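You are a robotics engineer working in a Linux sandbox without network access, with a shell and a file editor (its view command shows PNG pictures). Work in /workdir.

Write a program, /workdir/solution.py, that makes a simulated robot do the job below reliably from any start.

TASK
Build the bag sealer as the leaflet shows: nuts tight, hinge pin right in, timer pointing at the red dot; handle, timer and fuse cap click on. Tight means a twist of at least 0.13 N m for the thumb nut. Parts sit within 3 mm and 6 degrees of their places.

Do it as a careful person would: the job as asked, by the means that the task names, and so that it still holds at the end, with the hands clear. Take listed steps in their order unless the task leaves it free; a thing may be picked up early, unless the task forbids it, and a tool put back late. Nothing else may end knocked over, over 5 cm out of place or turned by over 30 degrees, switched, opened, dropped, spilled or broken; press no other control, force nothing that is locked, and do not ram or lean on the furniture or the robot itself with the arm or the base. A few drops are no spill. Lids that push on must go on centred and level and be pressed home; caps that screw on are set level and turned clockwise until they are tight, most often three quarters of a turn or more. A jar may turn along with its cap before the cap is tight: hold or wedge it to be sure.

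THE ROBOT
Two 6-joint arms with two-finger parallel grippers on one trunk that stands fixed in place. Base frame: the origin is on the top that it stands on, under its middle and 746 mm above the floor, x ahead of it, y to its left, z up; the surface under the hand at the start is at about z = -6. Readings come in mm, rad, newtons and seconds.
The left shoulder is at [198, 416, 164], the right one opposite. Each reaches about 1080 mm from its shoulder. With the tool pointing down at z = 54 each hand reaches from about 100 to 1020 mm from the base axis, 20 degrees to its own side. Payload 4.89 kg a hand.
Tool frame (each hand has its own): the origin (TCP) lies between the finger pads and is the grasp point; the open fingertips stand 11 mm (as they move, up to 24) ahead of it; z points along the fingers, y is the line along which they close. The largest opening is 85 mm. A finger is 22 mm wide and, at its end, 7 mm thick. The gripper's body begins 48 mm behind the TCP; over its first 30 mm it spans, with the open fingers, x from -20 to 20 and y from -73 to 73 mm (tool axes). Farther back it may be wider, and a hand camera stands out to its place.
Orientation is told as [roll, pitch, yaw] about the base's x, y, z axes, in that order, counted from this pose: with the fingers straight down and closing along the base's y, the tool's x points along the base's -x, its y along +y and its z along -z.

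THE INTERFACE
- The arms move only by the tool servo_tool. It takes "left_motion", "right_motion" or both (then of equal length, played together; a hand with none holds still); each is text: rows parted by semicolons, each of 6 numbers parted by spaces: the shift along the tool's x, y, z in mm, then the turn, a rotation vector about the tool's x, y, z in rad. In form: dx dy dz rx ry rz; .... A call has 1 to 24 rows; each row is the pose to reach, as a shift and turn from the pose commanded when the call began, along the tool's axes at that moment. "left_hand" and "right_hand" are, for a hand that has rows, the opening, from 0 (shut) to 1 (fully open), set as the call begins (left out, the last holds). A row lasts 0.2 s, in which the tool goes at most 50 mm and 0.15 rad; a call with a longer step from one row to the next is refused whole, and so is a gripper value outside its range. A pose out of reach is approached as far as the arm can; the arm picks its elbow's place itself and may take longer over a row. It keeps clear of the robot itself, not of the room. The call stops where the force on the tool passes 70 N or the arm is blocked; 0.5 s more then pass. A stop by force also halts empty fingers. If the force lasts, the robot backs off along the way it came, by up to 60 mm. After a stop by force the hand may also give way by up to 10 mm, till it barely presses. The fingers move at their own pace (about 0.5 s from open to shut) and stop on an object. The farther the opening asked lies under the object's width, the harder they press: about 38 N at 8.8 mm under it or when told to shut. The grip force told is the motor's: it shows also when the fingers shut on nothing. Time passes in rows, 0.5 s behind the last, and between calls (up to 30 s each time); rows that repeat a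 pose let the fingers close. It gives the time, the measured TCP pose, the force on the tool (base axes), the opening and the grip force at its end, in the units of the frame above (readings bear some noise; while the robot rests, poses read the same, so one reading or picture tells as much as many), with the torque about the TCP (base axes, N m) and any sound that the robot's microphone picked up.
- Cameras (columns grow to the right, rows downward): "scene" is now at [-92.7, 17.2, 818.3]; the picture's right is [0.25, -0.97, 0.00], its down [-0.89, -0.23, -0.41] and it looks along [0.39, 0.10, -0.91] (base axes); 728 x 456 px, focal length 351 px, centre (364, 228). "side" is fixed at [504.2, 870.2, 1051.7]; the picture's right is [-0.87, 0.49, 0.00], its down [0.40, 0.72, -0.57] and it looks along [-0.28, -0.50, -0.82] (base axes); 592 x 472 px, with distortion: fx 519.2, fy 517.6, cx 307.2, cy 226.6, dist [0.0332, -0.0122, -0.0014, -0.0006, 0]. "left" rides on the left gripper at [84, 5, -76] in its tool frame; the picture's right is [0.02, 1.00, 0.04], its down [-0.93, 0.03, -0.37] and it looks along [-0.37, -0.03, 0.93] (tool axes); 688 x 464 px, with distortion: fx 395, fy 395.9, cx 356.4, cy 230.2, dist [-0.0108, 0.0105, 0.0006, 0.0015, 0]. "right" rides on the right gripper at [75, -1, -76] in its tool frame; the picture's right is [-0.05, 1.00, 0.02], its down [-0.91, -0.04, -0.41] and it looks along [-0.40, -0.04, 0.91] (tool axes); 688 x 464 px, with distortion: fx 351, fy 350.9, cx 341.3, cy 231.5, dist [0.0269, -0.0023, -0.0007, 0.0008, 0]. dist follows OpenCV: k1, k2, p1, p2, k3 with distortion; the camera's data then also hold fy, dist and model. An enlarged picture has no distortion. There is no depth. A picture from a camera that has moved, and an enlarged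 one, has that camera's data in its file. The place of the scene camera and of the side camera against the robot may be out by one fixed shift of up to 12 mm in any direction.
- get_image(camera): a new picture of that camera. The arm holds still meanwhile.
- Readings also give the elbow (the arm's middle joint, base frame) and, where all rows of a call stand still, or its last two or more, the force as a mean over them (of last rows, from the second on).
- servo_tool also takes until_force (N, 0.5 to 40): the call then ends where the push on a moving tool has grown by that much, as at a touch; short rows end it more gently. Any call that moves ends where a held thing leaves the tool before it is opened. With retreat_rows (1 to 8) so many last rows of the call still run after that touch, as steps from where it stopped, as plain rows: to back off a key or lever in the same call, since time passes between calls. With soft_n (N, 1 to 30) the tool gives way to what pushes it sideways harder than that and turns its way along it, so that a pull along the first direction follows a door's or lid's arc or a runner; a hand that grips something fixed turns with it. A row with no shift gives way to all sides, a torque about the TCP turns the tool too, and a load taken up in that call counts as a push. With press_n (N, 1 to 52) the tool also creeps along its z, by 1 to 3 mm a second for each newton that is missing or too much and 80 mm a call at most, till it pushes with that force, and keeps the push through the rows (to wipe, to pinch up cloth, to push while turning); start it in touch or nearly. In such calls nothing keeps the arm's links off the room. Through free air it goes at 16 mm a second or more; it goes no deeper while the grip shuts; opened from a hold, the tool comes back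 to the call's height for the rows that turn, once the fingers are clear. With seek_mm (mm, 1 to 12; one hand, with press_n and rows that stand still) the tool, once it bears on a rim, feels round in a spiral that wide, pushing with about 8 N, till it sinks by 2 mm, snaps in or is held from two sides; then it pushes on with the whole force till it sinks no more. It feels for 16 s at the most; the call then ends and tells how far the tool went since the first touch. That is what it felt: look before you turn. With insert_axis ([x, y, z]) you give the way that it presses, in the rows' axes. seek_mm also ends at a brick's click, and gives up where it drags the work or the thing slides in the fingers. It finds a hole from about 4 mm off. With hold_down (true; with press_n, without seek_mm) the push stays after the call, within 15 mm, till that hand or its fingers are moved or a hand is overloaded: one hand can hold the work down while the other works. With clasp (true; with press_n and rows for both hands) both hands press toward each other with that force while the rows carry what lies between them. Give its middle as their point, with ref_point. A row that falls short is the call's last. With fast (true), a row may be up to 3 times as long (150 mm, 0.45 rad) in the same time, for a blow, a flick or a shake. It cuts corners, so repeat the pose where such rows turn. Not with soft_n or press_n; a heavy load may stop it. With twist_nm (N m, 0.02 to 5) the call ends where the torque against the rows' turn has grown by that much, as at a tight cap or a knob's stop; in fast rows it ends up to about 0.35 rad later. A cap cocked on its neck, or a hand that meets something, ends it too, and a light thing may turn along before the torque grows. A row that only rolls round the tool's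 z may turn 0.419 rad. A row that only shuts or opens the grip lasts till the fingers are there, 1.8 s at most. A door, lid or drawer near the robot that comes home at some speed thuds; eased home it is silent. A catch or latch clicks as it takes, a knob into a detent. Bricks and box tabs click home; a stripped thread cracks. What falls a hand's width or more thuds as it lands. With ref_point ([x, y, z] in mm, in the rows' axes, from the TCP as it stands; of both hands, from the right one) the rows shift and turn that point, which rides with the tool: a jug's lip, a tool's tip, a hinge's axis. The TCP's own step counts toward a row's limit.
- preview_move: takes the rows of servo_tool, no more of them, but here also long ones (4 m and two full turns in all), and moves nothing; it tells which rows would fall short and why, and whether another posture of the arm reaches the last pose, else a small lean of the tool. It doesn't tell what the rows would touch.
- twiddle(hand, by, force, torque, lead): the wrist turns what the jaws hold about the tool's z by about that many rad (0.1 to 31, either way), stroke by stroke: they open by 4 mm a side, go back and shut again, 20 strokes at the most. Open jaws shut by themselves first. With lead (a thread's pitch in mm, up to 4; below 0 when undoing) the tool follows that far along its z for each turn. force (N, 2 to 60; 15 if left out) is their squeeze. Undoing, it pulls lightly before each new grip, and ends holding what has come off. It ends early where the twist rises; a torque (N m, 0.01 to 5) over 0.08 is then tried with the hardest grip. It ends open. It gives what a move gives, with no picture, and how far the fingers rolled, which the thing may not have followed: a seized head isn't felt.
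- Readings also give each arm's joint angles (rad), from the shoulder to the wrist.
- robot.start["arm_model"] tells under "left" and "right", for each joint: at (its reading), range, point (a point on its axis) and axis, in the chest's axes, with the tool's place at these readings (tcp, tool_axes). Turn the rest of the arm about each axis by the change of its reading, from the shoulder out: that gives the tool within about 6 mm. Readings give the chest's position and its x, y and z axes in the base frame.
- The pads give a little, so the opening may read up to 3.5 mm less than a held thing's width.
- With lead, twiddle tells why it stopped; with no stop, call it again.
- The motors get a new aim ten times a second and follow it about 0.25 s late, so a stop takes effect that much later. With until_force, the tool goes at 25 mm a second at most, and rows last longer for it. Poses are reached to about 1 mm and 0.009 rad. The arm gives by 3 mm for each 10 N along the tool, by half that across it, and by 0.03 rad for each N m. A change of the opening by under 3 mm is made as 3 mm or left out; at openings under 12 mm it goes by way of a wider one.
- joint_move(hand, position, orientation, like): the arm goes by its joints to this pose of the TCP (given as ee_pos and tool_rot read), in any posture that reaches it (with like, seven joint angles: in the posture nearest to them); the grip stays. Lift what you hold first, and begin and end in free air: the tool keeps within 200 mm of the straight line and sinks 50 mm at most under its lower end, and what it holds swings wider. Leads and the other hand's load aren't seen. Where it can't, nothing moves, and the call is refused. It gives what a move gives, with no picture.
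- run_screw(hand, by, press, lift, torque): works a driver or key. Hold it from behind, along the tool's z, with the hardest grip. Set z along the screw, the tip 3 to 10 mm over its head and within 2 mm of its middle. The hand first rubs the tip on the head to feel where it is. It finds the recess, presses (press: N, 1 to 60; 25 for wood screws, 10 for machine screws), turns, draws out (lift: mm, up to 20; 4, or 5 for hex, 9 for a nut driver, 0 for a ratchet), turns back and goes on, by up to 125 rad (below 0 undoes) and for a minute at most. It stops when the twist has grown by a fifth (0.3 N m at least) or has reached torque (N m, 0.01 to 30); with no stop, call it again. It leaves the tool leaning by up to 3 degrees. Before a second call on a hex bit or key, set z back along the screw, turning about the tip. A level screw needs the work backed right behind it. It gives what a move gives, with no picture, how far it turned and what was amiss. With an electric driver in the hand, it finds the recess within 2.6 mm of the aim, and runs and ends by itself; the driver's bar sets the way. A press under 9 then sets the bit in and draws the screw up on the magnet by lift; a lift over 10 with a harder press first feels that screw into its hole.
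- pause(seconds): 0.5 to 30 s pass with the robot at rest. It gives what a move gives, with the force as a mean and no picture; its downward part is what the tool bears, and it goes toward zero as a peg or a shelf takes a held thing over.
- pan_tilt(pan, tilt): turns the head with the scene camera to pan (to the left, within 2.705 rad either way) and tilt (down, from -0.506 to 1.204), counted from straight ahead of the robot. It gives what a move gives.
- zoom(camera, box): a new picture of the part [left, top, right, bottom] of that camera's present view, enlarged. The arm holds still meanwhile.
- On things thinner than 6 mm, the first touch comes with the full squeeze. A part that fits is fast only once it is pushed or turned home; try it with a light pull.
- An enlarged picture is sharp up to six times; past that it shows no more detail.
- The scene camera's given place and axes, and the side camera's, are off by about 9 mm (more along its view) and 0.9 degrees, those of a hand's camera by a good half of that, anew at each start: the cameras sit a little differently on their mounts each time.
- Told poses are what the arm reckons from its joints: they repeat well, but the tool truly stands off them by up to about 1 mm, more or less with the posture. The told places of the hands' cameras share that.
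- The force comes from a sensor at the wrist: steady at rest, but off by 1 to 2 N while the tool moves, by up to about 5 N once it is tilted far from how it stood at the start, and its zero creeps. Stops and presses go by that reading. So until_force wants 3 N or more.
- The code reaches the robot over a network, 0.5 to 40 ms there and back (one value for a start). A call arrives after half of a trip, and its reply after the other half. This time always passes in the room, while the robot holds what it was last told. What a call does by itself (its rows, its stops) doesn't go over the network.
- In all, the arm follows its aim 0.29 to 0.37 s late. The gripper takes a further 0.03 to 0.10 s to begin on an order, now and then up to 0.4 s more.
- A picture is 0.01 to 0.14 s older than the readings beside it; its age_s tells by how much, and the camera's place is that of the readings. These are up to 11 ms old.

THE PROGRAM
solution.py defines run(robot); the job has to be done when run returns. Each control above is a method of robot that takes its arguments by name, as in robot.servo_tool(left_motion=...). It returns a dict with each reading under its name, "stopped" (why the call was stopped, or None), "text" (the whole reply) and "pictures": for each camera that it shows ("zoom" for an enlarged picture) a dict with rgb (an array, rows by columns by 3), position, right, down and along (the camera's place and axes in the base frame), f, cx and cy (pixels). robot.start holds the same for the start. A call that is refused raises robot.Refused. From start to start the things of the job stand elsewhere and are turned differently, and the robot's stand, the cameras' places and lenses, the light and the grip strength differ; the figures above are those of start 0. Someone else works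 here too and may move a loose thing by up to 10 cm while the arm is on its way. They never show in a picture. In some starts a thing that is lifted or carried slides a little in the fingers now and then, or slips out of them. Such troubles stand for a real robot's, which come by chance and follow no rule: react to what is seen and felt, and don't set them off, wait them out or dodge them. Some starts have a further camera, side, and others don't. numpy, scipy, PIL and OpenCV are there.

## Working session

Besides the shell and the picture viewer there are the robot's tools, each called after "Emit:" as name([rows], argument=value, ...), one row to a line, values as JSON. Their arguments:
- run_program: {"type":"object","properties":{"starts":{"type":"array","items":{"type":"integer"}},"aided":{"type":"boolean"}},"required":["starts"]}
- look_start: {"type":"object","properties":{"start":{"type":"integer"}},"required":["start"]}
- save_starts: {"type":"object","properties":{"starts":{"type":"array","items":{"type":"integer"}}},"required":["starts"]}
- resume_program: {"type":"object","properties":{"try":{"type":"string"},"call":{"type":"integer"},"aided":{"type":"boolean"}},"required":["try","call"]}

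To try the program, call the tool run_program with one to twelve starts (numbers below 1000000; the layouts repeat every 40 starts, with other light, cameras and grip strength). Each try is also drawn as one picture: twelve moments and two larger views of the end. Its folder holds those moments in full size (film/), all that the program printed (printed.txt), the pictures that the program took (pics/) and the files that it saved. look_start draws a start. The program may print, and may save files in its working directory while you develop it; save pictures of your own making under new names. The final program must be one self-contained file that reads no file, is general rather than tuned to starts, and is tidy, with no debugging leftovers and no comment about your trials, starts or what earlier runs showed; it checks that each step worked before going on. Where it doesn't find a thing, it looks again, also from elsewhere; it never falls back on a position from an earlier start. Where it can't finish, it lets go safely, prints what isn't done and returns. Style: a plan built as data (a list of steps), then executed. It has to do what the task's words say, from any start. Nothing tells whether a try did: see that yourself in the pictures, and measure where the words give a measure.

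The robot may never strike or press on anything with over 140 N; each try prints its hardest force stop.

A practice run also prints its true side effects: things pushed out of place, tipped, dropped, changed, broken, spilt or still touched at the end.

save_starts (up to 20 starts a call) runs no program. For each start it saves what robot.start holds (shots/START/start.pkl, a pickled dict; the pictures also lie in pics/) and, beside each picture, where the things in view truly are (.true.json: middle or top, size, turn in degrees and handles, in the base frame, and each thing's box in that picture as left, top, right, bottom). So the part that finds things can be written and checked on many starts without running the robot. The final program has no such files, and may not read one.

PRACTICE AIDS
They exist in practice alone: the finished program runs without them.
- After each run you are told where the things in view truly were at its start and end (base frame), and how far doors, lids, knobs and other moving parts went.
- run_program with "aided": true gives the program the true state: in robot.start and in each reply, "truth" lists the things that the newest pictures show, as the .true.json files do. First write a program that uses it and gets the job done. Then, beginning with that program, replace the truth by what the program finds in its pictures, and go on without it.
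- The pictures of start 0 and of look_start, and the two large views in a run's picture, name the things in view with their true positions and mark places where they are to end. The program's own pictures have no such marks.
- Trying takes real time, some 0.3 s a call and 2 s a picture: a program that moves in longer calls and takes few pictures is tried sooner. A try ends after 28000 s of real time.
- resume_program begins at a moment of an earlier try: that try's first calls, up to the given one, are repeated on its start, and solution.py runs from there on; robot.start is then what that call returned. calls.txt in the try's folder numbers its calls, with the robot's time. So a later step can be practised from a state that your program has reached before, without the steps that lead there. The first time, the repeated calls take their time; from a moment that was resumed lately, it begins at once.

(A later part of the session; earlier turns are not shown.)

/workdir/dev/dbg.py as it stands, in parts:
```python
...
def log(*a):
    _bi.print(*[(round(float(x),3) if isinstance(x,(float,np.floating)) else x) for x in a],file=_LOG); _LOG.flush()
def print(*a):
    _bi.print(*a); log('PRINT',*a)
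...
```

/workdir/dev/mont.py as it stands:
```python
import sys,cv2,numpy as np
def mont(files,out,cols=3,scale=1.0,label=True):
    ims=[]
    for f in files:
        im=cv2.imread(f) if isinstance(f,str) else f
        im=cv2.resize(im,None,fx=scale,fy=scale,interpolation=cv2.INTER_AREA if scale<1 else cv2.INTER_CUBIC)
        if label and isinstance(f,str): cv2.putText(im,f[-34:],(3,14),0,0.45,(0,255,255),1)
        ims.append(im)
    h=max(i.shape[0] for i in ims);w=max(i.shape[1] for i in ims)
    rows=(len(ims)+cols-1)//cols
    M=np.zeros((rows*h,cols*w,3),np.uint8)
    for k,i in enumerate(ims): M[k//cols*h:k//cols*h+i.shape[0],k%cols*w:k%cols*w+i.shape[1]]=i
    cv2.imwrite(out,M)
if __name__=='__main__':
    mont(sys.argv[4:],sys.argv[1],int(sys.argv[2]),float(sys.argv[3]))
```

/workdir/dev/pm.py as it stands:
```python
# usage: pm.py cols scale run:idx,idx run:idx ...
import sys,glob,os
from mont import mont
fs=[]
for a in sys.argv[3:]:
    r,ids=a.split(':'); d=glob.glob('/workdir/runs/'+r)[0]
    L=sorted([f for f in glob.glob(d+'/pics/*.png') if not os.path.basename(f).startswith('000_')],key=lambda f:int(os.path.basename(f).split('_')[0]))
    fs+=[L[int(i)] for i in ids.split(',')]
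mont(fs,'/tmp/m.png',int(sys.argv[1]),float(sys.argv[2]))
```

```bash
cd /workdir; sed -n '/PRINT heating strip: an end/,$p' runs/020_start400/log.txt | grep -v "   pic\|^   #\|  body\|rivals\|^hint" | cut -c1-130 | head -48; sed -n 1,158p src/j_grasp.py; sed -n '/"heating strip"/,+3p' src/d_parts.py; grep -n "POSTS\|post" src/d_parts.py
```

```text
PRINT heating strip: an end stands 5.5 mm high
choice heating strip 24.473 left 14 (array([-28. ,   0. ,  -3.8]), array([ 0.,  0., -1.]))
pick fit 0.71 0.681 0.672 776 [ 0.87  0.87 -6.18  1.55 -1.89 -0.19] z 57.077 sag 0.0
PRINT heating strip: it lies otherwise than it seemed
choice heating strip 36.224 left 22 (array([-103.85,    0.  ,    1.2 ]), array([ 0.,  0., -1.]))
pick fit 0.76 0.743 0.735 545 [ 0.34  0.22 -5.62  2.   -2.48  0.04] z 51.46 sag 0.0
PRINT heating strip: it lies otherwise than it seemed
choice heating strip 36.541 left 22 (array([-103.85,    0.  ,    1.2 ]), array([ 0.,  0., -1.]))
pick fit 0.766 0.757 0.689 514 [-0.14  0.56 -2.64  1.24 -1.52 -0.39] z 48.823 sag 0.0
  poor 0.205 0.133 1084
  part 0.684 0.662 1082 [ -0.6   -5.98 -11.21  -0.     7.17  -1.03] 0.0
PRINT heating strip: it has swung in the fingers
  part 0.715 0.696 1180 [-0.34  0.39  0.4  -0.31 -0.52 -0.3 ] 0.0
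  part 0.719 0.706 1165 [ 0.04  0.44  0.53  0.28 -0.03  0.3 ] 0.0
STUCK heating strip 4.348
PRINT heating strip: it bears 4 mm short of its seat
  part 0.714 0.642 1142 [ 2.41 -0.14 -0.34  0.04 -0.13  0.29] 0.0
  part 0.732 0.724 1127 [-0.31  0.21  0.3  -0.04 -0.32 -0.32] 0.0
STUCK heating strip 5.039
PRINT heating strip: it bears 4 mm short of its seat
handing down [631.6  519.39  -6.56] [0. 0. 1.]
choice heating strip 32.81 left 22 (array([-103.85,    0.  ,    1.2 ]), array([ 0.,  0., -1.]))
pick fit 0.791 0.763 0.748 801 [-0.78  1.73 -2.12  0.15  0.28  1.03] z -0.644 sag 0.0
  part 0.736 0.726 1087 [ 1.4  -0.23 -0.33 -0.22 -0.69 -1.03] 0.0
  part 0.727 0.714 1095 [-0.3   0.05  0.05 -0.   -0.17  0.2 ] 0.0
STUCK heating strip 7.161
SET IN heating strip short 2.023 height 2.261
  part 0.694 0.681 2919 [ 0.01 -0.67 -0.93 -1.78 -0.29  0.58] 0.0
  misfit [-0.02  0.35  0.46 -0.16 -3.68  6.82] [-0.02 -1.75 -1.11]
PRESS 10 5.703 0
PRESS 10 0.803 0
PRINT heating strip: an end stands 5.7 mm high
choice heating strip 26.405 left 14 (array([28. ,  0. , -3.8]), array([ 0.,  0., -1.]))
pick fit 0.68 0.668 0.654 782 [ 0.46  0.44 -5.81  1.76 -2.17 -0.19] z 57.295 sag 0.0
PRINT heating strip: it lies otherwise than it seemed
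choice heating strip 45.485 left 22 (array([103.85,   0.  ,   1.2 ]), array([ 0.,  0., -1.]))
pick fit 0.743 0.75 0.741 598 [ 0.29  0.3  -4.23  1.5  -1.88 -0.14] z 53.069 sag 0.0
  poor 0.239 0.229 1090
  part 0.701 0.691 1093 [ 1.32 -4.32 -7.9  -0.2   4.28 -2.04] 0.0
  part 0.715 0.704 1120 [ 1.41  0.21  0.3  -0.3  -0.6  -0.36] 0.0
STUCK heating strip 7.032
PRINT heating strip: it bears 6 mm short of its seat
  poor 0.178 0.166 1184
  part 0.727 0.721 1114 [  0.64   6.05  10.04  -1.69 -12.41  -7.24] 0.0
PRINT heating strip: it has swung in the fingers
handing None
handing down [631.6  519.39  -6.56] [0. 0. 1.]
choice heating strip 5.067 left 14 (array([ 0. ,  0. , -3.8]), array([ 0.,  0., -1.]))
# ---------------------------------------------------------------- choosing a grasp

MOST_LEAN, LEVEL_LEAN = 1.15, 1.7       # of the tool: at work, and in free air


def load_of(kind, hold):
    balls = kind.shape.balls()
    return np.c_[apply(hold, balls[:, :3]), balls[:, 3]]


def posture_cost(rig, hand, poses, load=None, most_lean=MOST_LEAN):
    """How awkward it is for the arm to go through these poses; the first is the one that it works in."""
    ease = rig.ease(hand, poses, load) if lean(poses[0]) < most_lean else -1
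    if ease < 4:
        return np.inf
    joints = joints_for(hand, poses[0])
    strain = 8 * max(0.9 - joints[2], joints[2] - 2.4, 0) + 60 * max(joints[0] - 0.95, 0) + 0.4 * joints[5] ** 2
    return 5 * lean(poses[0]) + 0.2 * max(35 - ease, 0) + strain


def crowding_cost(clear):
    return np.inf if clear < -1.5 else max(4 - clear, 0) + 12 * max(1 - clear, 0)


def seating(bench, step, hand, hold, width, limit=np.inf, twins=None):
    """The best way to bring the part to its seat in this hold: (cost, twin, how far short of it to let go)."""
    kind, seat = bench.kinds[step.name], bench.seat(step)
    things = [(bench.shape, bench.body)] + [(p.kind.shape, bench.pose(p)) for p in bench.parts if p.carrier == "body"]
    fingers = np.vstack([hand_points(round(width)), hand_points(opened(width, 6))])
    best, most = (limit, None, None), step.safe * bench.scale + 2.5 * (bench.held(hand) is not None)
    for twin in twins or kind.twins:
        goal, short = seat @ twin @ inverse(hold), 0.0
        while lean(goal) < MOST_LEAN and short < most and 5 * lean(goal) + 0.4 * short < best[0]:
            clear = clearance(apply(shift(*short * seat[:3, 2]) @ goal, fingers), things, 2)
            if clear >= 1:
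                hover = raised(shift(*(step.entry + step.margin) * seat[:3, 2]) @ goal, 45)
                cost = posture_cost(bench.rig, hand, [goal, hover], load_of(kind, hold)) + 0.4 * short + 2 - clear
                best = min(best, (cost, twin, short), key=lambda way: way[0])
                break
            short += 1.3 - clear
    return best


EXCHANGES = [level((x, y, z), yaw) for z in (170, 250) for x in (330, 250, 410) for y in (0, 120, -120)
             for yaw in np.arange(12) * PI / 6]


def handing(bench, step, hand, hold, width, limit=np.inf, places=EXCHANGES):
    """The best way to pass a long part to the other hand for seating: (cost, the part's pose then, that hand's choice)."""
    rig, kind, taker, own = bench.rig, bench.kinds[step.name], OTHER[hand], inverse(hold)
    best, load = (limit, None, None), load_of(kind, hold)
    for grasp in kind.grasps:
        apart, other, alike = grasp.pose[0, 3] - own[0, 3], inverse(grasp.pose), grasp.pose[:3, 2] @ own[:3, 2]
        square = max(abs(grasp.pose[0, 2]), abs(own[0, 2]), alike) < 0.2
        if kind.round or not square or grasp.pose[0, 0] * apart < 50 or own[0, 0] * apart > 0:
            continue
        onward = grasp.cost + seating(bench, step, taker, other, grasp.width, best[0])[0]
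        tilts = [swung(shift(*-kind.shape.middle), np.zeros(3), grasp.pose[:3, 2] + own[:3, 2] + side * EY, -EZ)
                 for side in ((0.3, -0.3) if alike < -0.9 else (0,))]
        for pose in (place @ tilt for tilt in tilts for place in places):
            giving, taking = pose @ own, pose @ grasp.pose
            if onward + 8.5 < best[0] and mirrored(hand, giving)[1, 2] > 0:
                cost = onward + posture_cost(rig, hand, [giving, giving @ shift(z=-70)], load, LEVEL_LEAN)
                if cost + 4 < best[0]:
                    cost += posture_cost(rig, taker, [taking, taking @ shift(z=-70)], None, LEVEL_LEAN)
                    links = [rig.sweep(side, [tool])[:sum(LINK_BALLS)] for side, tool in ((hand, giving), (taker, taking))]
                    if cost < best[0] and ball_gap(*links) > 30:
                        best = cost, pose, Choice(cost, taker, other, grasp.width, opened(grasp.width, 12))
    return best


def bare_places(bench, kind):
    """Level poses on the table that are well away from the body, the boards and the robot's feet, the handiest first."""
    rig = bench.rig
    leaflet = np.c_[apply(rig.leaflet, [(90, y, 0) for y in (-140, 0, 140)]), np.full(3, 110)]
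    taken = np.vstack([*bench.boards, rig.clutter, leaflet, MAST[0]] + [(*ARM_FOOT * (1, side, 0), 110) for side in (-1, 1)])
    points = apply(rig.table, plan_grid((-660, -130), (-560, 561), 40, 0)).reshape(-1, 3)
    places = []
    for yaw in np.arange(12) * PI / 6:
        covered = points[:, None] + np.linspace(-1, 1, 5)[:, None] * kind.shape.corners[:, 0].max() * heading(yaw)
        room = (norm(covered[:, :, None, :2] - taken[:, :2]) - taken[:, 3]).min((1, 2))
        costs = np.maximum(90 - room, 0) + 0.12 * norm(points - place_of(bench.body)) + 8 * rig.dice.random(len(points))
        places += [(costs[index], level(points[index], yaw)) for index in np.argsort(costs)[:15] if room[index] > 12]
    return [place for _, place in sorted(places, key=lambda place: place[0])]


def laying(kind, hold):
    """The best way to lay a held part down, upright if that can be: (cost, its pose on a level place)."""
    side = unit(-hold[2, :3] * (kind.round, 1, 0) + 1e-6 * EY)
    for cost, up in ((0, EZ), (25, side), (70, -EZ)):
        pose = inverse(frame(kind.shape.middle, np.roll(up, 1) if kind.round else EX, up))
        pose = raised(pose, -apply(pose, kind.shape.corners)[:, 2].min())
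        if lean(pose @ inverse(hold)) < MOST_LEAN and apply(pose @ inverse(hold), CAMERA_FRONT)[:, 2].min() > -6:
            break
    return cost + 5 * lean(pose @ inverse(hold)), pose


def takings(bench, part):
    """The ways to close the fingers on a loose part, cheapest first: (cost, grasp, the part in the tool's frame)."""
    pose, kind = bench.pose(part), part.kind
    floor = apply(pose, kind.shape.corners)[:, 2].min()
    floor -= 0.2 if kind.round or floor < bench.height + 12.5 else 5
    spins = [turn(np.arctan2(pose[2, 1], pose[2, 0]) * EZ) @ spin for spin in SPINS] if kind.round else [np.eye(4)]
    ways = []
    for grasp, spin in itertools.product(kind.grasps, spins):
        goal = pose @ spin @ grasp.pose
        if goal[2, 2] < -np.cos(MOST_LEAN) and abs(goal[2, 1]) < 0.3 and (
                apply(goal, hand_points(round(grasp.width)))[:, 2].min() > floor + 1):
            tried = sum((goal[:3, 1] @ other[:3, 1]) ** 2 * np.exp(-norm(offset(goal, other)[:3]) / 8) for other in part.shunned)
            ways.append((grasp.cost + 5 * lean(goal) + 12 * tried, grasp, inverse(spin @ grasp.pose)))
    return sorted(ways, key=lambda way: way[0])


@dataclass
class Choice:
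    cost: float
    hand: str = None
    hold: np.ndarray = None     # the part in the tool's frame
    width: float = 0.0
    opening: int = 0


def finger_room(goal, width, things, ledges):
    """The cost of getting the fingers round a part among these things, and the opening to come with."""
    options = []
    for opening, cost in ((opened(width, 9), 0), (opened(width, 5), 2)):
        points = apply(goal, np.vstack([hand_points(round(width)), hand_points(opening), hand_points(opening) - 18 * EZ]))
        options.append((cost + crowding_cost(clearance(points, things)) + min(crowding_cost(clearance(points, ledges)), 30), opening))
    return min(options)


def choose(bench, part, onward):
    """The best hand and grasp for a loose part; onward(hand, hold, width, limit) is the cost of what is to follow."""
    def posture(hand, goal):
        return posture_cost(bench.rig, hand, [goal, goal @ shift(z=-55), raised(goal, 90)]) - 5 * lean(goal)

    best, things, sequels, postures = Choice(500.0), bench.things(but=part), {}, {}
    for (cost, grasp, hold), hand in itertools.product(takings(bench, part), HANDS):
        goal, limit = bench.pose(part) @ inverse(hold), best.cost - cost - 0.5
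        if limit < 1.5:
            break
        alike = hand, *np.rint(20 * goal[:3, :3]).ravel(), *np.rint(place_of(goal) / 12)
        if alike not in postures:
            postures[alike] = posture(hand, goal)
        if postures[alike] + sequels.get((hand, grasp), 0) > limit:
            continue
        later = sequels.get((hand, grasp)) or onward(hand, hold, grasp.width, limit)[0]
        sequels[hand, grasp] = later if part.kind.spins else 0
        if postures[alike] + later < limit:
            crowding, opening = finger_room(goal, grasp.width, things, bench.ledges)
            if postures[alike] + later + crowding < limit:
                choice = Choice(cost + posture(hand, goal) + later + crowding, hand, hold, grasp.width, opening)
                best = min(best, choice, key=lambda choice: choice.cost)
    return best


# ---------------------------------------------------------------- taking a part

    "heating strip": strip_shape(),
    "non-stick cover": cover_shape(),
    "clamp strip": clamp_shape(),
    "pressure arm": arm_shape(),
```

```bash
cd /workdir; sed -n '/PRINT heating strip: an end/,$p' runs/020_start400/log.txt | head -24 | cut -c1-120; sed -n '/^def strip_shape/,/^def /p' src/d_parts.py; sed -n 1,22p src/d_parts.py; grep -h "choice heating" runs/01[569]*/log.txt runs/020*/log.txt | awk '{print $6,$7,$8}' | sort | uniq -c
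```

```text
PRINT heating strip: an end stands 5.5 mm high
choice heating strip 24.473 left 14 (array([-28. ,   0. ,  -3.8]), array([ 0.,  0., -1.]))
   #271 t=376.1 servo hand=60.0 l n=18 p=[309.2,208.1,154.0] r=[0.0,0.374,0.682] F=[0.0,-0.7,-0.2] T=[0.06,-0.03,-0.03] 
   pic 134 left [58, 0, 673, 415]
   pic 135 left [289, 322, 457, 435]
   #274 t=377.6 servo l n=4 p=[265.0,171.3,133.4] r=[0.002,-0.028,0.684] F=[0.2,0.3,0.1] T=[-0.03,0.05,-0.02] gap=60.5/0
   pic 136 left [3, 0, 688, 462]
   pic 137 left [313, 383, 433, 464]
pick fit 0.71 0.681 0.672 776 [ 0.87  0.87 -6.18  1.55 -1.89 -0.19] z 57.077 sag 0.0
PRINT heating strip: it lies otherwise than it seemed
   #277 t=382.6 servo l n=20 p=[597.2,699.3,262.6] r=[-0.002,0.002,0.705] F=[-0.1,-0.3,0.3] T=[0.07,-0.03,-0.01] gap=60.
choice heating strip 36.224 left 22 (array([-103.85,    0.  ,    1.2 ]), array([ 0.,  0., -1.]))
   #278 t=387.5 servo hand=60.0 l n=19 p=[363.4,252.0,131.7] r=[0.002,0.325,0.688] F=[0.7,-0.2,-0.1] T=[0.02,0.13,-0.03]
   pic 138 left [184, 0, 543, 243]
   pic 139 left [272, 138, 466, 269]
   #281 t=389.1 servo l n=4 p=[321.8,217.9,138.7] r=[0.002,-0.07,0.684] F=[0.3,0.3,0.0] T=[-0.02,0.06,-0.02] gap=60.5/0.
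   pic 140 left [135, 0, 576, 297]
   pic 141 left [292, 211, 445, 314]
pick fit 0.76 0.743 0.735 545 [ 0.34  0.22 -5.62  2.   -2.48  0.04] z 51.46 sag 0.0
PRINT heating strip: it lies otherwise than it seemed
   #284 t=393.2 servo l n=16 p=[433.9,560.8,419.4] r=[0.0,0.0,0.702] F=[0.0,-0.2,0.0] T=[0.05,0.01,0.0] gap=60.5/0.1 
choice heating strip 36.541 left 22 (array([-103.85,    0.  ,    1.2 ]), array([ 0.,  0., -1.]))
   #285 t=397.2 servo hand=60.0 l n=14 p=[359.8,249.3,134.6] r=[0.003,0.273,0.686] F=[0.9,0.0,0.3] T=[0.01,0.12,-0.03] g
   pic 142 left [181, 0, 542, 244]
def strip_shape():
    shape = Shape().box((-103.5, 103.5), (-2.8, 2.8), (0.3, 0.9))
    for x in (-110, 110):
        shape.lathe(x, 0, [(6.85, 0.3), (6.8, 4.7)]).ring((x, 0, 4.9), 2.55)
    return shape


def cover_shape():
# ---------------------------------------------------------------- the sealer and its parts
# All sizes are those of a 300 mm body; the pictures tell by how much the real set is smaller or larger.

DECK = 58.0
STUDS = [(-24 + x, 20 + y) for x, y in ((-70, -25), (70, 25), (70, -25), (-70, 25))]


def body_shape(rough):
    """The body; its rounded outer edges serve only for a rough fit."""
    shape = Shape().solid([(i * x, j * y, z) for x, y, z in ((150, 62, 0), (150, 62, 55.5), (147.5, 59.5, DECK))
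                           for i in (-1, 1) for j in (-1, 1)])
    if rough:
        shape.rectangle((-149, 149), (-61.2, 61.2), 57).rectangle((-149.7, 149.7), (-61.8, 61.8), 1)
    shape.rectangle((-125.65, 77.65), (11.33, 28.67), DECK)
    for x, y in STUDS:
        shape.lathe(x, y, [(2.5, DECK), (2.5, 73.2), (1.5, 75)])
    for side in (-1, 1):
        shape.lathe(side * 110 - 24, 20, [(6, DECK), (6, 63)]).lathe(side * 110 - 24, 20, [(2, 63), (2, 68), (1.2, 70)])
        cheek = ((10.5, DECK), (16.5, DECK), (16.5, 103), (13.5, 103), (10.5, 97.7))
        shape.prism((105, 144), [(20 + side * y, z) for y, z in cheek]).ring((125, 20 + side * 16.5, 87), 3.7, EY)
    shape.box((105, 119), (9.5, 30.5), (DECK, 75.8)).box((136.3, 140.3), (9.5, 30.5), (DECK, 90.7))
    shape.lathe(-24, -39, [(3, DECK), (3, 68.2), (2.2, 70.2)]).ring((-44, -39, 58.6), 3.5)
     50 0 None 
     42 14 (array([ 0.
      2 14 (array([-14. ,
      5 14 (array([-28. ,
      6 14 (array([28. ,
      7 15 (array([ 0.
      2 22 (array([-101.54, 0.
      3 22 (array([-103.85, 0.
      1 22 (array([-107.02, 0.
      1 22 (array([-107.4, 0.
      2 22 (array([-108.3, 0.
      2 22 (array([101.54, 0.
      3 22 (array([103.85, 0.
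      1 22 (array([106.14, 0.
      2 22 (array([107.02, 0.
      1 22 (array([107.4, 0.
```

```bash
cd /workdir; sed -n '/PRINT heating strip: it lies 8/,$p' runs/020_start414/log.txt | grep -v "   pic\|^   #\|  body\|rivals" | cut -c1-130 | head -32; python3 - <<'E'
import glob,re,collections,numpy as np
W=collections.defaultdict(list)
for f in sorted(glob.glob('runs/01[569]_*/log.txt')+glob.glob('runs/020*/log.txt')):
    if f[5:17] in('020_start414','020_start436'): continue
    for l in open(f):
        if l.startswith('====='): step=' '.join(l.split()[2:4])
        if l.startswith('pick fit'): W[step,'pick'].append(float(l.split()[4]))
        if l.startswith('  part '): W[step,'part'].append(float(l.split()[2]))
for k,v in W.items(): print(k,len(v),np.round(sorted(v)[:7],2))
E
```

```text
PRINT heating strip: it lies 8 mm beside its place
choice heating strip 12.077 left 14 (array([ 0. ,  0. , -3.8]), array([ 0.,  0., -1.]))
pick fit 0.445 0.528 0.185 913 [ 0.35 -1.27 -6.15 -0.74 -0.28  0.51] z 59.702 sag 0.0
PRINT heating strip: it lies otherwise than it seemed
choice heating strip 40.359 right 22 (array([107.4,   0. ,   1.2]), array([ 0.,  0., -1.]))
pick fit 0.584 0.602 0.284 599 [ 1.18 -0.57  1.27  1.2   0.45 -0.69] z 60.969 sag 0.0
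PRINT heating strip: the fingers closed to 5.1 mm, not to 13.4
choice heating strip 44.668 right 22 (array([-107.4,    0. ,    1.2]), array([ 0.,  0., -1.]))
pick fit 0.333 0.35 0.174 727 [ 0.21 -1.75 -2.52  2.07  0.77  1.03] z 58.445 sag 0.0
PRINT heating strip: it is no longer where it was seen
find_body right 0.626 1189
follow body [-1.84 -0.74 -0.19  0.    0.   -0.44]
hint heating strip 0.947 [ 331.17 -187.65   57.76]
EXAMINED heating strip -> heating strip 0.617 0.323 1418 aside 1.428 low 61.251 up [ 0.  0. -1.] sag 0.0 shown True 0.47 [0.65, 0.
  misfit [-218.87   -9.34   -0.46  210.71  -12.57    0.53] [  1.35 179.73  -0.  ]
  misfit [-218.87   -9.34   -0.46  210.71  -12.57    0.53] [  1.35 179.73  -0.  ]
choice heating strip 500.0 None 0 None
choice heating strip 63.204 right 14 (array([28. ,  0. ,  3.3]), array([0., 0., 1.]))
pick fit 0.659 0.544 0.476 1558 [ 0.24 -1.46  0.8   0.73  0.26 -0.02] z 67.162 sag 0.0
PRINT heating strip: the fingers closed to 0.0 mm, not to 5.5
choice heating strip 500.0 None 0 None
choice heating strip 63.733 right 14 (array([-28. ,   0. ,   3.3]), array([0., 0., 1.]))
pick fit 0.557 0.458 0.339 1566 [-0.39 -0.47  0.58 -0.81 -0.28  0.08] z 67.746 sag 0.0
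PRINT heating strip: the fingers closed to 0.0 mm, not to 5.5
choice heating strip 500.0 None 0 None
choice heating strip 73.009 right 14 (array([28. ,  0. ,  3.3]), array([0., 0., 1.]))
pick fit 0.682 0.547 0.452 1576 [ 0.13  0.18 -1.68  0.65  0.23 -0.05] z 66.067 sag 0.0
PRINT heating strip: the fingers closed to 0.0 mm, not to 5.5
choice heating strip 500.0 None 0 None
choice heating strip 76.581 right 14 (array([-28. ,   0. ,   3.3]), array([0., 0., 1.]))
pick fit 0.694 0.425 0.223 1271 [-0.59  0.03 -2.72  2.56  0.9   0.11] z 63.351 sag 0.0
PRINT heating strip: it is no longer where it was seen
('insulating bar', 'pick') 69 [0.19 0.2  0.31 0.42 0.52 0.54 0.54]
('insulating bar', 'part') 179 [0.35 0.43 0.46 0.47 0.47 0.49 0.5 ]
('heating strip', 'pick') 64 [0.   0.08 0.25 0.44 0.46 0.46 0.47]
('heating strip', 'part') 149 [0.36 0.41 0.53 0.53 0.54 0.56 0.57]
('non-stick cover', 'pick') 41 [0.44 0.45 0.45 0.53 0.53 0.54 0.54]
('non-stick cover', 'part') 164 [0.33 0.41 0.41 0.41 0.41 0.42 0.42]
('clamp strip', 'pick') 81 [0.5  0.56 0.61 0.64 0.65 0.65 0.65]
('clamp strip', 'part') 240 [0.38 0.42 0.56 0.62 0.65 0.67 0.69]
('thumb nut', 'pick') 191 [0.01 0.02 0.08 0.18 0.26 0.53 0.64]
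('thumb nut', 'part') 650 [0.51 0.54 0.54 0.54 0.55 0.55 0.55]
('ceramic fuse', 'pick') 38 [0.65 0.68 0.7  0.71 0.73 0.74 0.74]
('ceramic fuse', 'part') 114 [0.53 0.59 0.59 0.63 0.64 0.64 0.65]
('fuse cap', 'pick') 46 [0.59 0.64 0.64 0.64 0.65 0.66 0.67]
('fuse cap', 'part') 137 [0.52 0.64 0.64 0.66 0.66 0.66 0.68]
('timer knob', 'pick') 38 [0.36 0.59 0.71 0.76 0.76 0.78 0.8 ]
('timer knob', 'part') 148 [0.36 0.4  0.56 0.58 0.6  0.6  0.61]
('pressure arm', 'pick') 53 [0.1  0.14 0.15 0.19 0.19 0.2  0.22]
('pressure arm', 'part') 112 [0.18 0.39 0.41 0.42 0.42 0.43 0.48]
('hinge pin', 'pick') 36 [0.45 0.5  0.51 0.52 0.53 0.53 0.56]
('hinge pin', 'part') 141 [0.43 0.45 0.46 0.46 0.47 0.48 0.48]
('arm handle', 'pick') 45 [0.   0.02 0.04 0.08 0.58 0.65 0.68]
('arm handle', 'part') 144 [0.35 0.48 0.51 0.52 0.53 0.53 0.54]
```

```bash
cd /workdir; grep -B8 "0.617 0.323" runs/020_start414/log.txt | cut -c1-200; I=$(grep -B8 "0.617 0.323" runs/020_start414/log.txt | awk '/pic/{printf "%s,",$2}'); cd dev; python3 pm.py 2 0.9 020_start414:${I%,}
```

```text
   #288 t=422.6 servo hand=85.0 r n=3 p=[317.3,-217.2,256.0] r=[-0.007,0.347,-2.622] F=[-0.1,-1.0,-0.2] T=[0.16,-0.01,-0.02] gap=84.8/0.0 
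   pic 152 right [185, 113, 553, 361]
  rivals [('heat', -1.0, 0.77, 622), ('heat', 1.0, 0.82, 425), ('heat', 0.0, 0.48, 517), ('heat', -0.0, 0.47, 532)]
   #290 t=425.0 servo r n=7 p=[418.6,-185.1,238.5] r=[-0.119,-0.194,-2.63] F=[0.1,0.0,-1.1] T=[0.0,0.05,-0.01] gap=84.8/0.0 
   pic 153 right [198, 115, 543, 347]
   pic 154 right [457, 206, 572, 284]
   pic 155 right [169, 177, 283, 254]
  rivals [('heat', -1.0, 0.62, 1418), ('heat', 1.0, 0.54, 1394), ('heat', 1.0, 0.54, 1394), ('heat', 0.0, 0.54, 1056), ('heat', 0.0, 0.51, 1246)]
EXAMINED heating strip -> heating strip 0.617 0.323 1418 aside 1.428 low 61.251 up [ 0.  0. -1.] sag 0.0 shown True 0.47 [0.65, 0.6]
```

View /tmp/m.png

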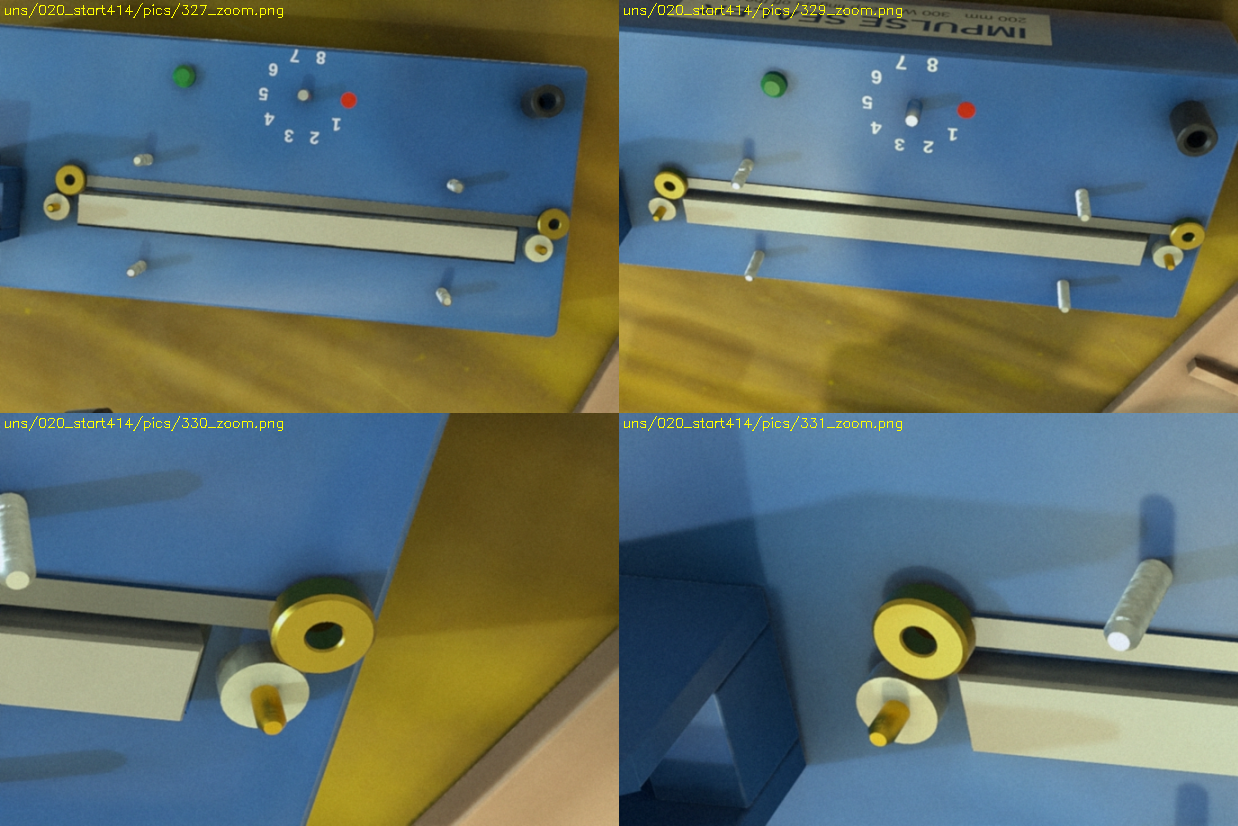

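```bash
cd /workdir; sed -n '1,/^def catalogue/p' src/g_bench.py; sed -n '/    def frames/,/    def balls/p' src/f_rig.py;  sed -n '/    def look/,/    def /p' src/f_rig.py
```

```text
# ---------------------------------------------------------------- how the parts can be held

@dataclass(eq=False)
class Grasp:
    pose: np.ndarray        # of the tool, in the part's frame
    width: float
    cost: float


@dataclass(eq=False)
class Kind:
    name: str
    shape: Shape
    grasps: list
    twins: list             # the turns of its own frame that leave it the same
    foci: np.ndarray        # the places where it meets the body, to be looked at closely
    round: bool
    squeeze: float          # how far under its width the fingers are told to go

    @property
    def spins(self):
        return len(self.twins) >= len(SPINS)


SPINS = [turn(angle * EZ) for angle in np.arange(24) * PI / 12]


def grasps_at(tips, back, across, width, cost):
    """The two grasps, with the camera on either side, whose fingers end at tips and close along across."""
    place = np.asarray(tips, float) + tip_depth(width) * back
    return [Grasp(frame(place, side * np.cross(across, back), -back), width, cost) for side in (1, -1)]


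SLANTS = [(0, 0), (0.3, 22), (-0.3, 22), (0.55, 30), (-0.55, 30)]      # of the fingers along a long part, with their costs


def long_grasps(k, middle, width, depths, up=EZ, across=EY, places=(0, -14, 14, -28, 28), aside=0):
    """Grasps from above, near the middle of a long part; depths are (height of the fingertips, cost)."""
    return [grasp for x, (depth, cost), (slant, extra) in itertools.product(places, depths, SLANTS) if not slant or abs(x) != 14
            for grasp in grasps_at((k * middle + x) * EX + k * aside * across + (depth + 9 * abs(slant)) * up,
                                   np.cos(slant) * up + np.sin(slant) * EX, across, k * width, cost + extra + abs(x) / 3)]


def side_grasps(k, middle, half_width, height):
    """Grasps of a long part that lies on its side."""
    return [grasp for side in (-1, 1)
            for grasp in long_grasps(k, middle, height, [(2 - k * half_width, -9)], side * EY, EZ, (-28, 28), height / 2)]


def round_grasps(k, radius, low, high, centre, usual=0):
    """Grasps of a round part by its band from low to high, from all slopes, with the fingertips more or less beyond its axis."""
    radius, band, grasps = k * radius, k * np.linspace(low, high, 60), []
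    for degrees in range(0, 181, 15):
        sin, cos = np.sin(np.radians(degrees)), np.cos(np.radians(degrees))
        within = min(radius - 1.3 - 11 * abs(cos), 5)
        reaches = [(within, 0)] + [(4, 1.5)] * int(within < 2) if 20 < degrees < 160 else [(0, 0), (-6, 2.5), (6, 2.5)]
        for (beyond, extra), z in itertools.product(reaches, np.arange(-7.5, band[-1] + 12, 1.5)):
            depth, aside = beyond * sin + (band - z) * cos, beyond * cos - (band - z) * sin
            held = band[(depth > 0) & (np.abs(aside) < 10.5)]
            if len(held) and np.ptp(held) > 3.8 and depth.max() < 24:
                cost = (extra + 0.1 * abs(degrees - usual) + max(min(np.ptp(band), 11) - np.ptp(held), 0)
                        + 0.1 * abs(held.mean() - k * centre) + 0.1 * abs(depth.max() - 15))
                grasps += grasps_at((-beyond, 0, z), np.array([sin, 0, cos]), EY, 2 * radius, cost)
    return grasps


def catalogue(k):
    def frames(self, hand, pose, points):
        """Which points would be in the picture from this tool pose."""
        pixels = self.pixels(hand, pose, points)
        return ((pixels > 8) & (pixels < self.lenses[hand].size - 8)).all(1)

    def look(self, hand, points=None, border=6.0):
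        """A picture by the hand's camera, enlarged to the given points and a border round them."""
        lens = self.lenses[hand]
        blinds = [(finger_shape(self.gap(side), 0.8), self.pose(side)) for side in HANDS]
        balls = np.vstack([self.bulk(OTHER[hand]), self.balls(hand)[:TRUNK_BALLS]])
        if points is None:
            view = View(self.call("get_image", camera=hand)["pictures"][hand], lens, blinds, balls)
            flanks = [(11, side * (self.gap(hand) / 2 + 3), z) for side in (-1, 1) for z in range(-16, 6, 3)]
            lens.greys.append(np.median(warmth(sample(view.rgb, view.project(apply(self.pose(hand), flanks))) + 0.0)))
            return view
        points = (np.reshape(points, (-1, 1, 3)) + border * np.vstack([np.eye(3), -np.eye(3)])).reshape(-1, 3)
        pixels = np.clip(self.pixels(hand, self.pose(hand), points), 0, lens.size)
        half = lens.size * np.clip((np.ptp(pixels, axis=0) / lens.size).max(), 1 / 6, 1) / 2
        middle = np.clip((pixels.min(0) + pixels.max(0)) / 2, half, lens.size - half)
        box = [int(round(v)) for v in (*(middle - half), *(middle + half))]
        return View(self.call("zoom", camera=hand, box=box)["pictures"]["zoom"], lens, blinds, balls)

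    # clearance

    def balls(self, hand, joints=None, load=None):
    def look(self, hand, points=None, border=6.0):
        """A picture by the hand's camera, enlarged to the given points and a border round them."""
        lens = self.lenses[hand]
        blinds = [(finger_shape(self.gap(side), 0.8), self.pose(side)) for side in HANDS]
        balls = np.vstack([self.bulk(OTHER[hand]), self.balls(hand)[:TRUNK_BALLS]])
        if points is None:
            view = View(self.call("get_image", camera=hand)["pictures"][hand], lens, blinds, balls)
            flanks = [(11, side * (self.gap(hand) / 2 + 3), z) for side in (-1, 1) for z in range(-16, 6, 3)]
            lens.greys.append(np.median(warmth(sample(view.rgb, view.project(apply(self.pose(hand), flanks))) + 0.0)))
            return view
        points = (np.reshape(points, (-1, 1, 3)) + border * np.vstack([np.eye(3), -np.eye(3)])).reshape(-1, 3)
        pixels = np.clip(self.pixels(hand, self.pose(hand), points), 0, lens.size)
        half = lens.size * np.clip((np.ptp(pixels, axis=0) / lens.size).max(), 1 / 6, 1) / 2
        middle = np.clip((pixels.min(0) + pixels.max(0)) / 2, half, lens.size - half)
        box = [int(round(v)) for v in (*(middle - half), *(middle + half))]
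        return View(self.call("zoom", camera=hand, box=box)["pictures"]["zoom"], lens, blinds, balls)

    # clearance

    def balls(self, hand, joints=None, load=None):
```

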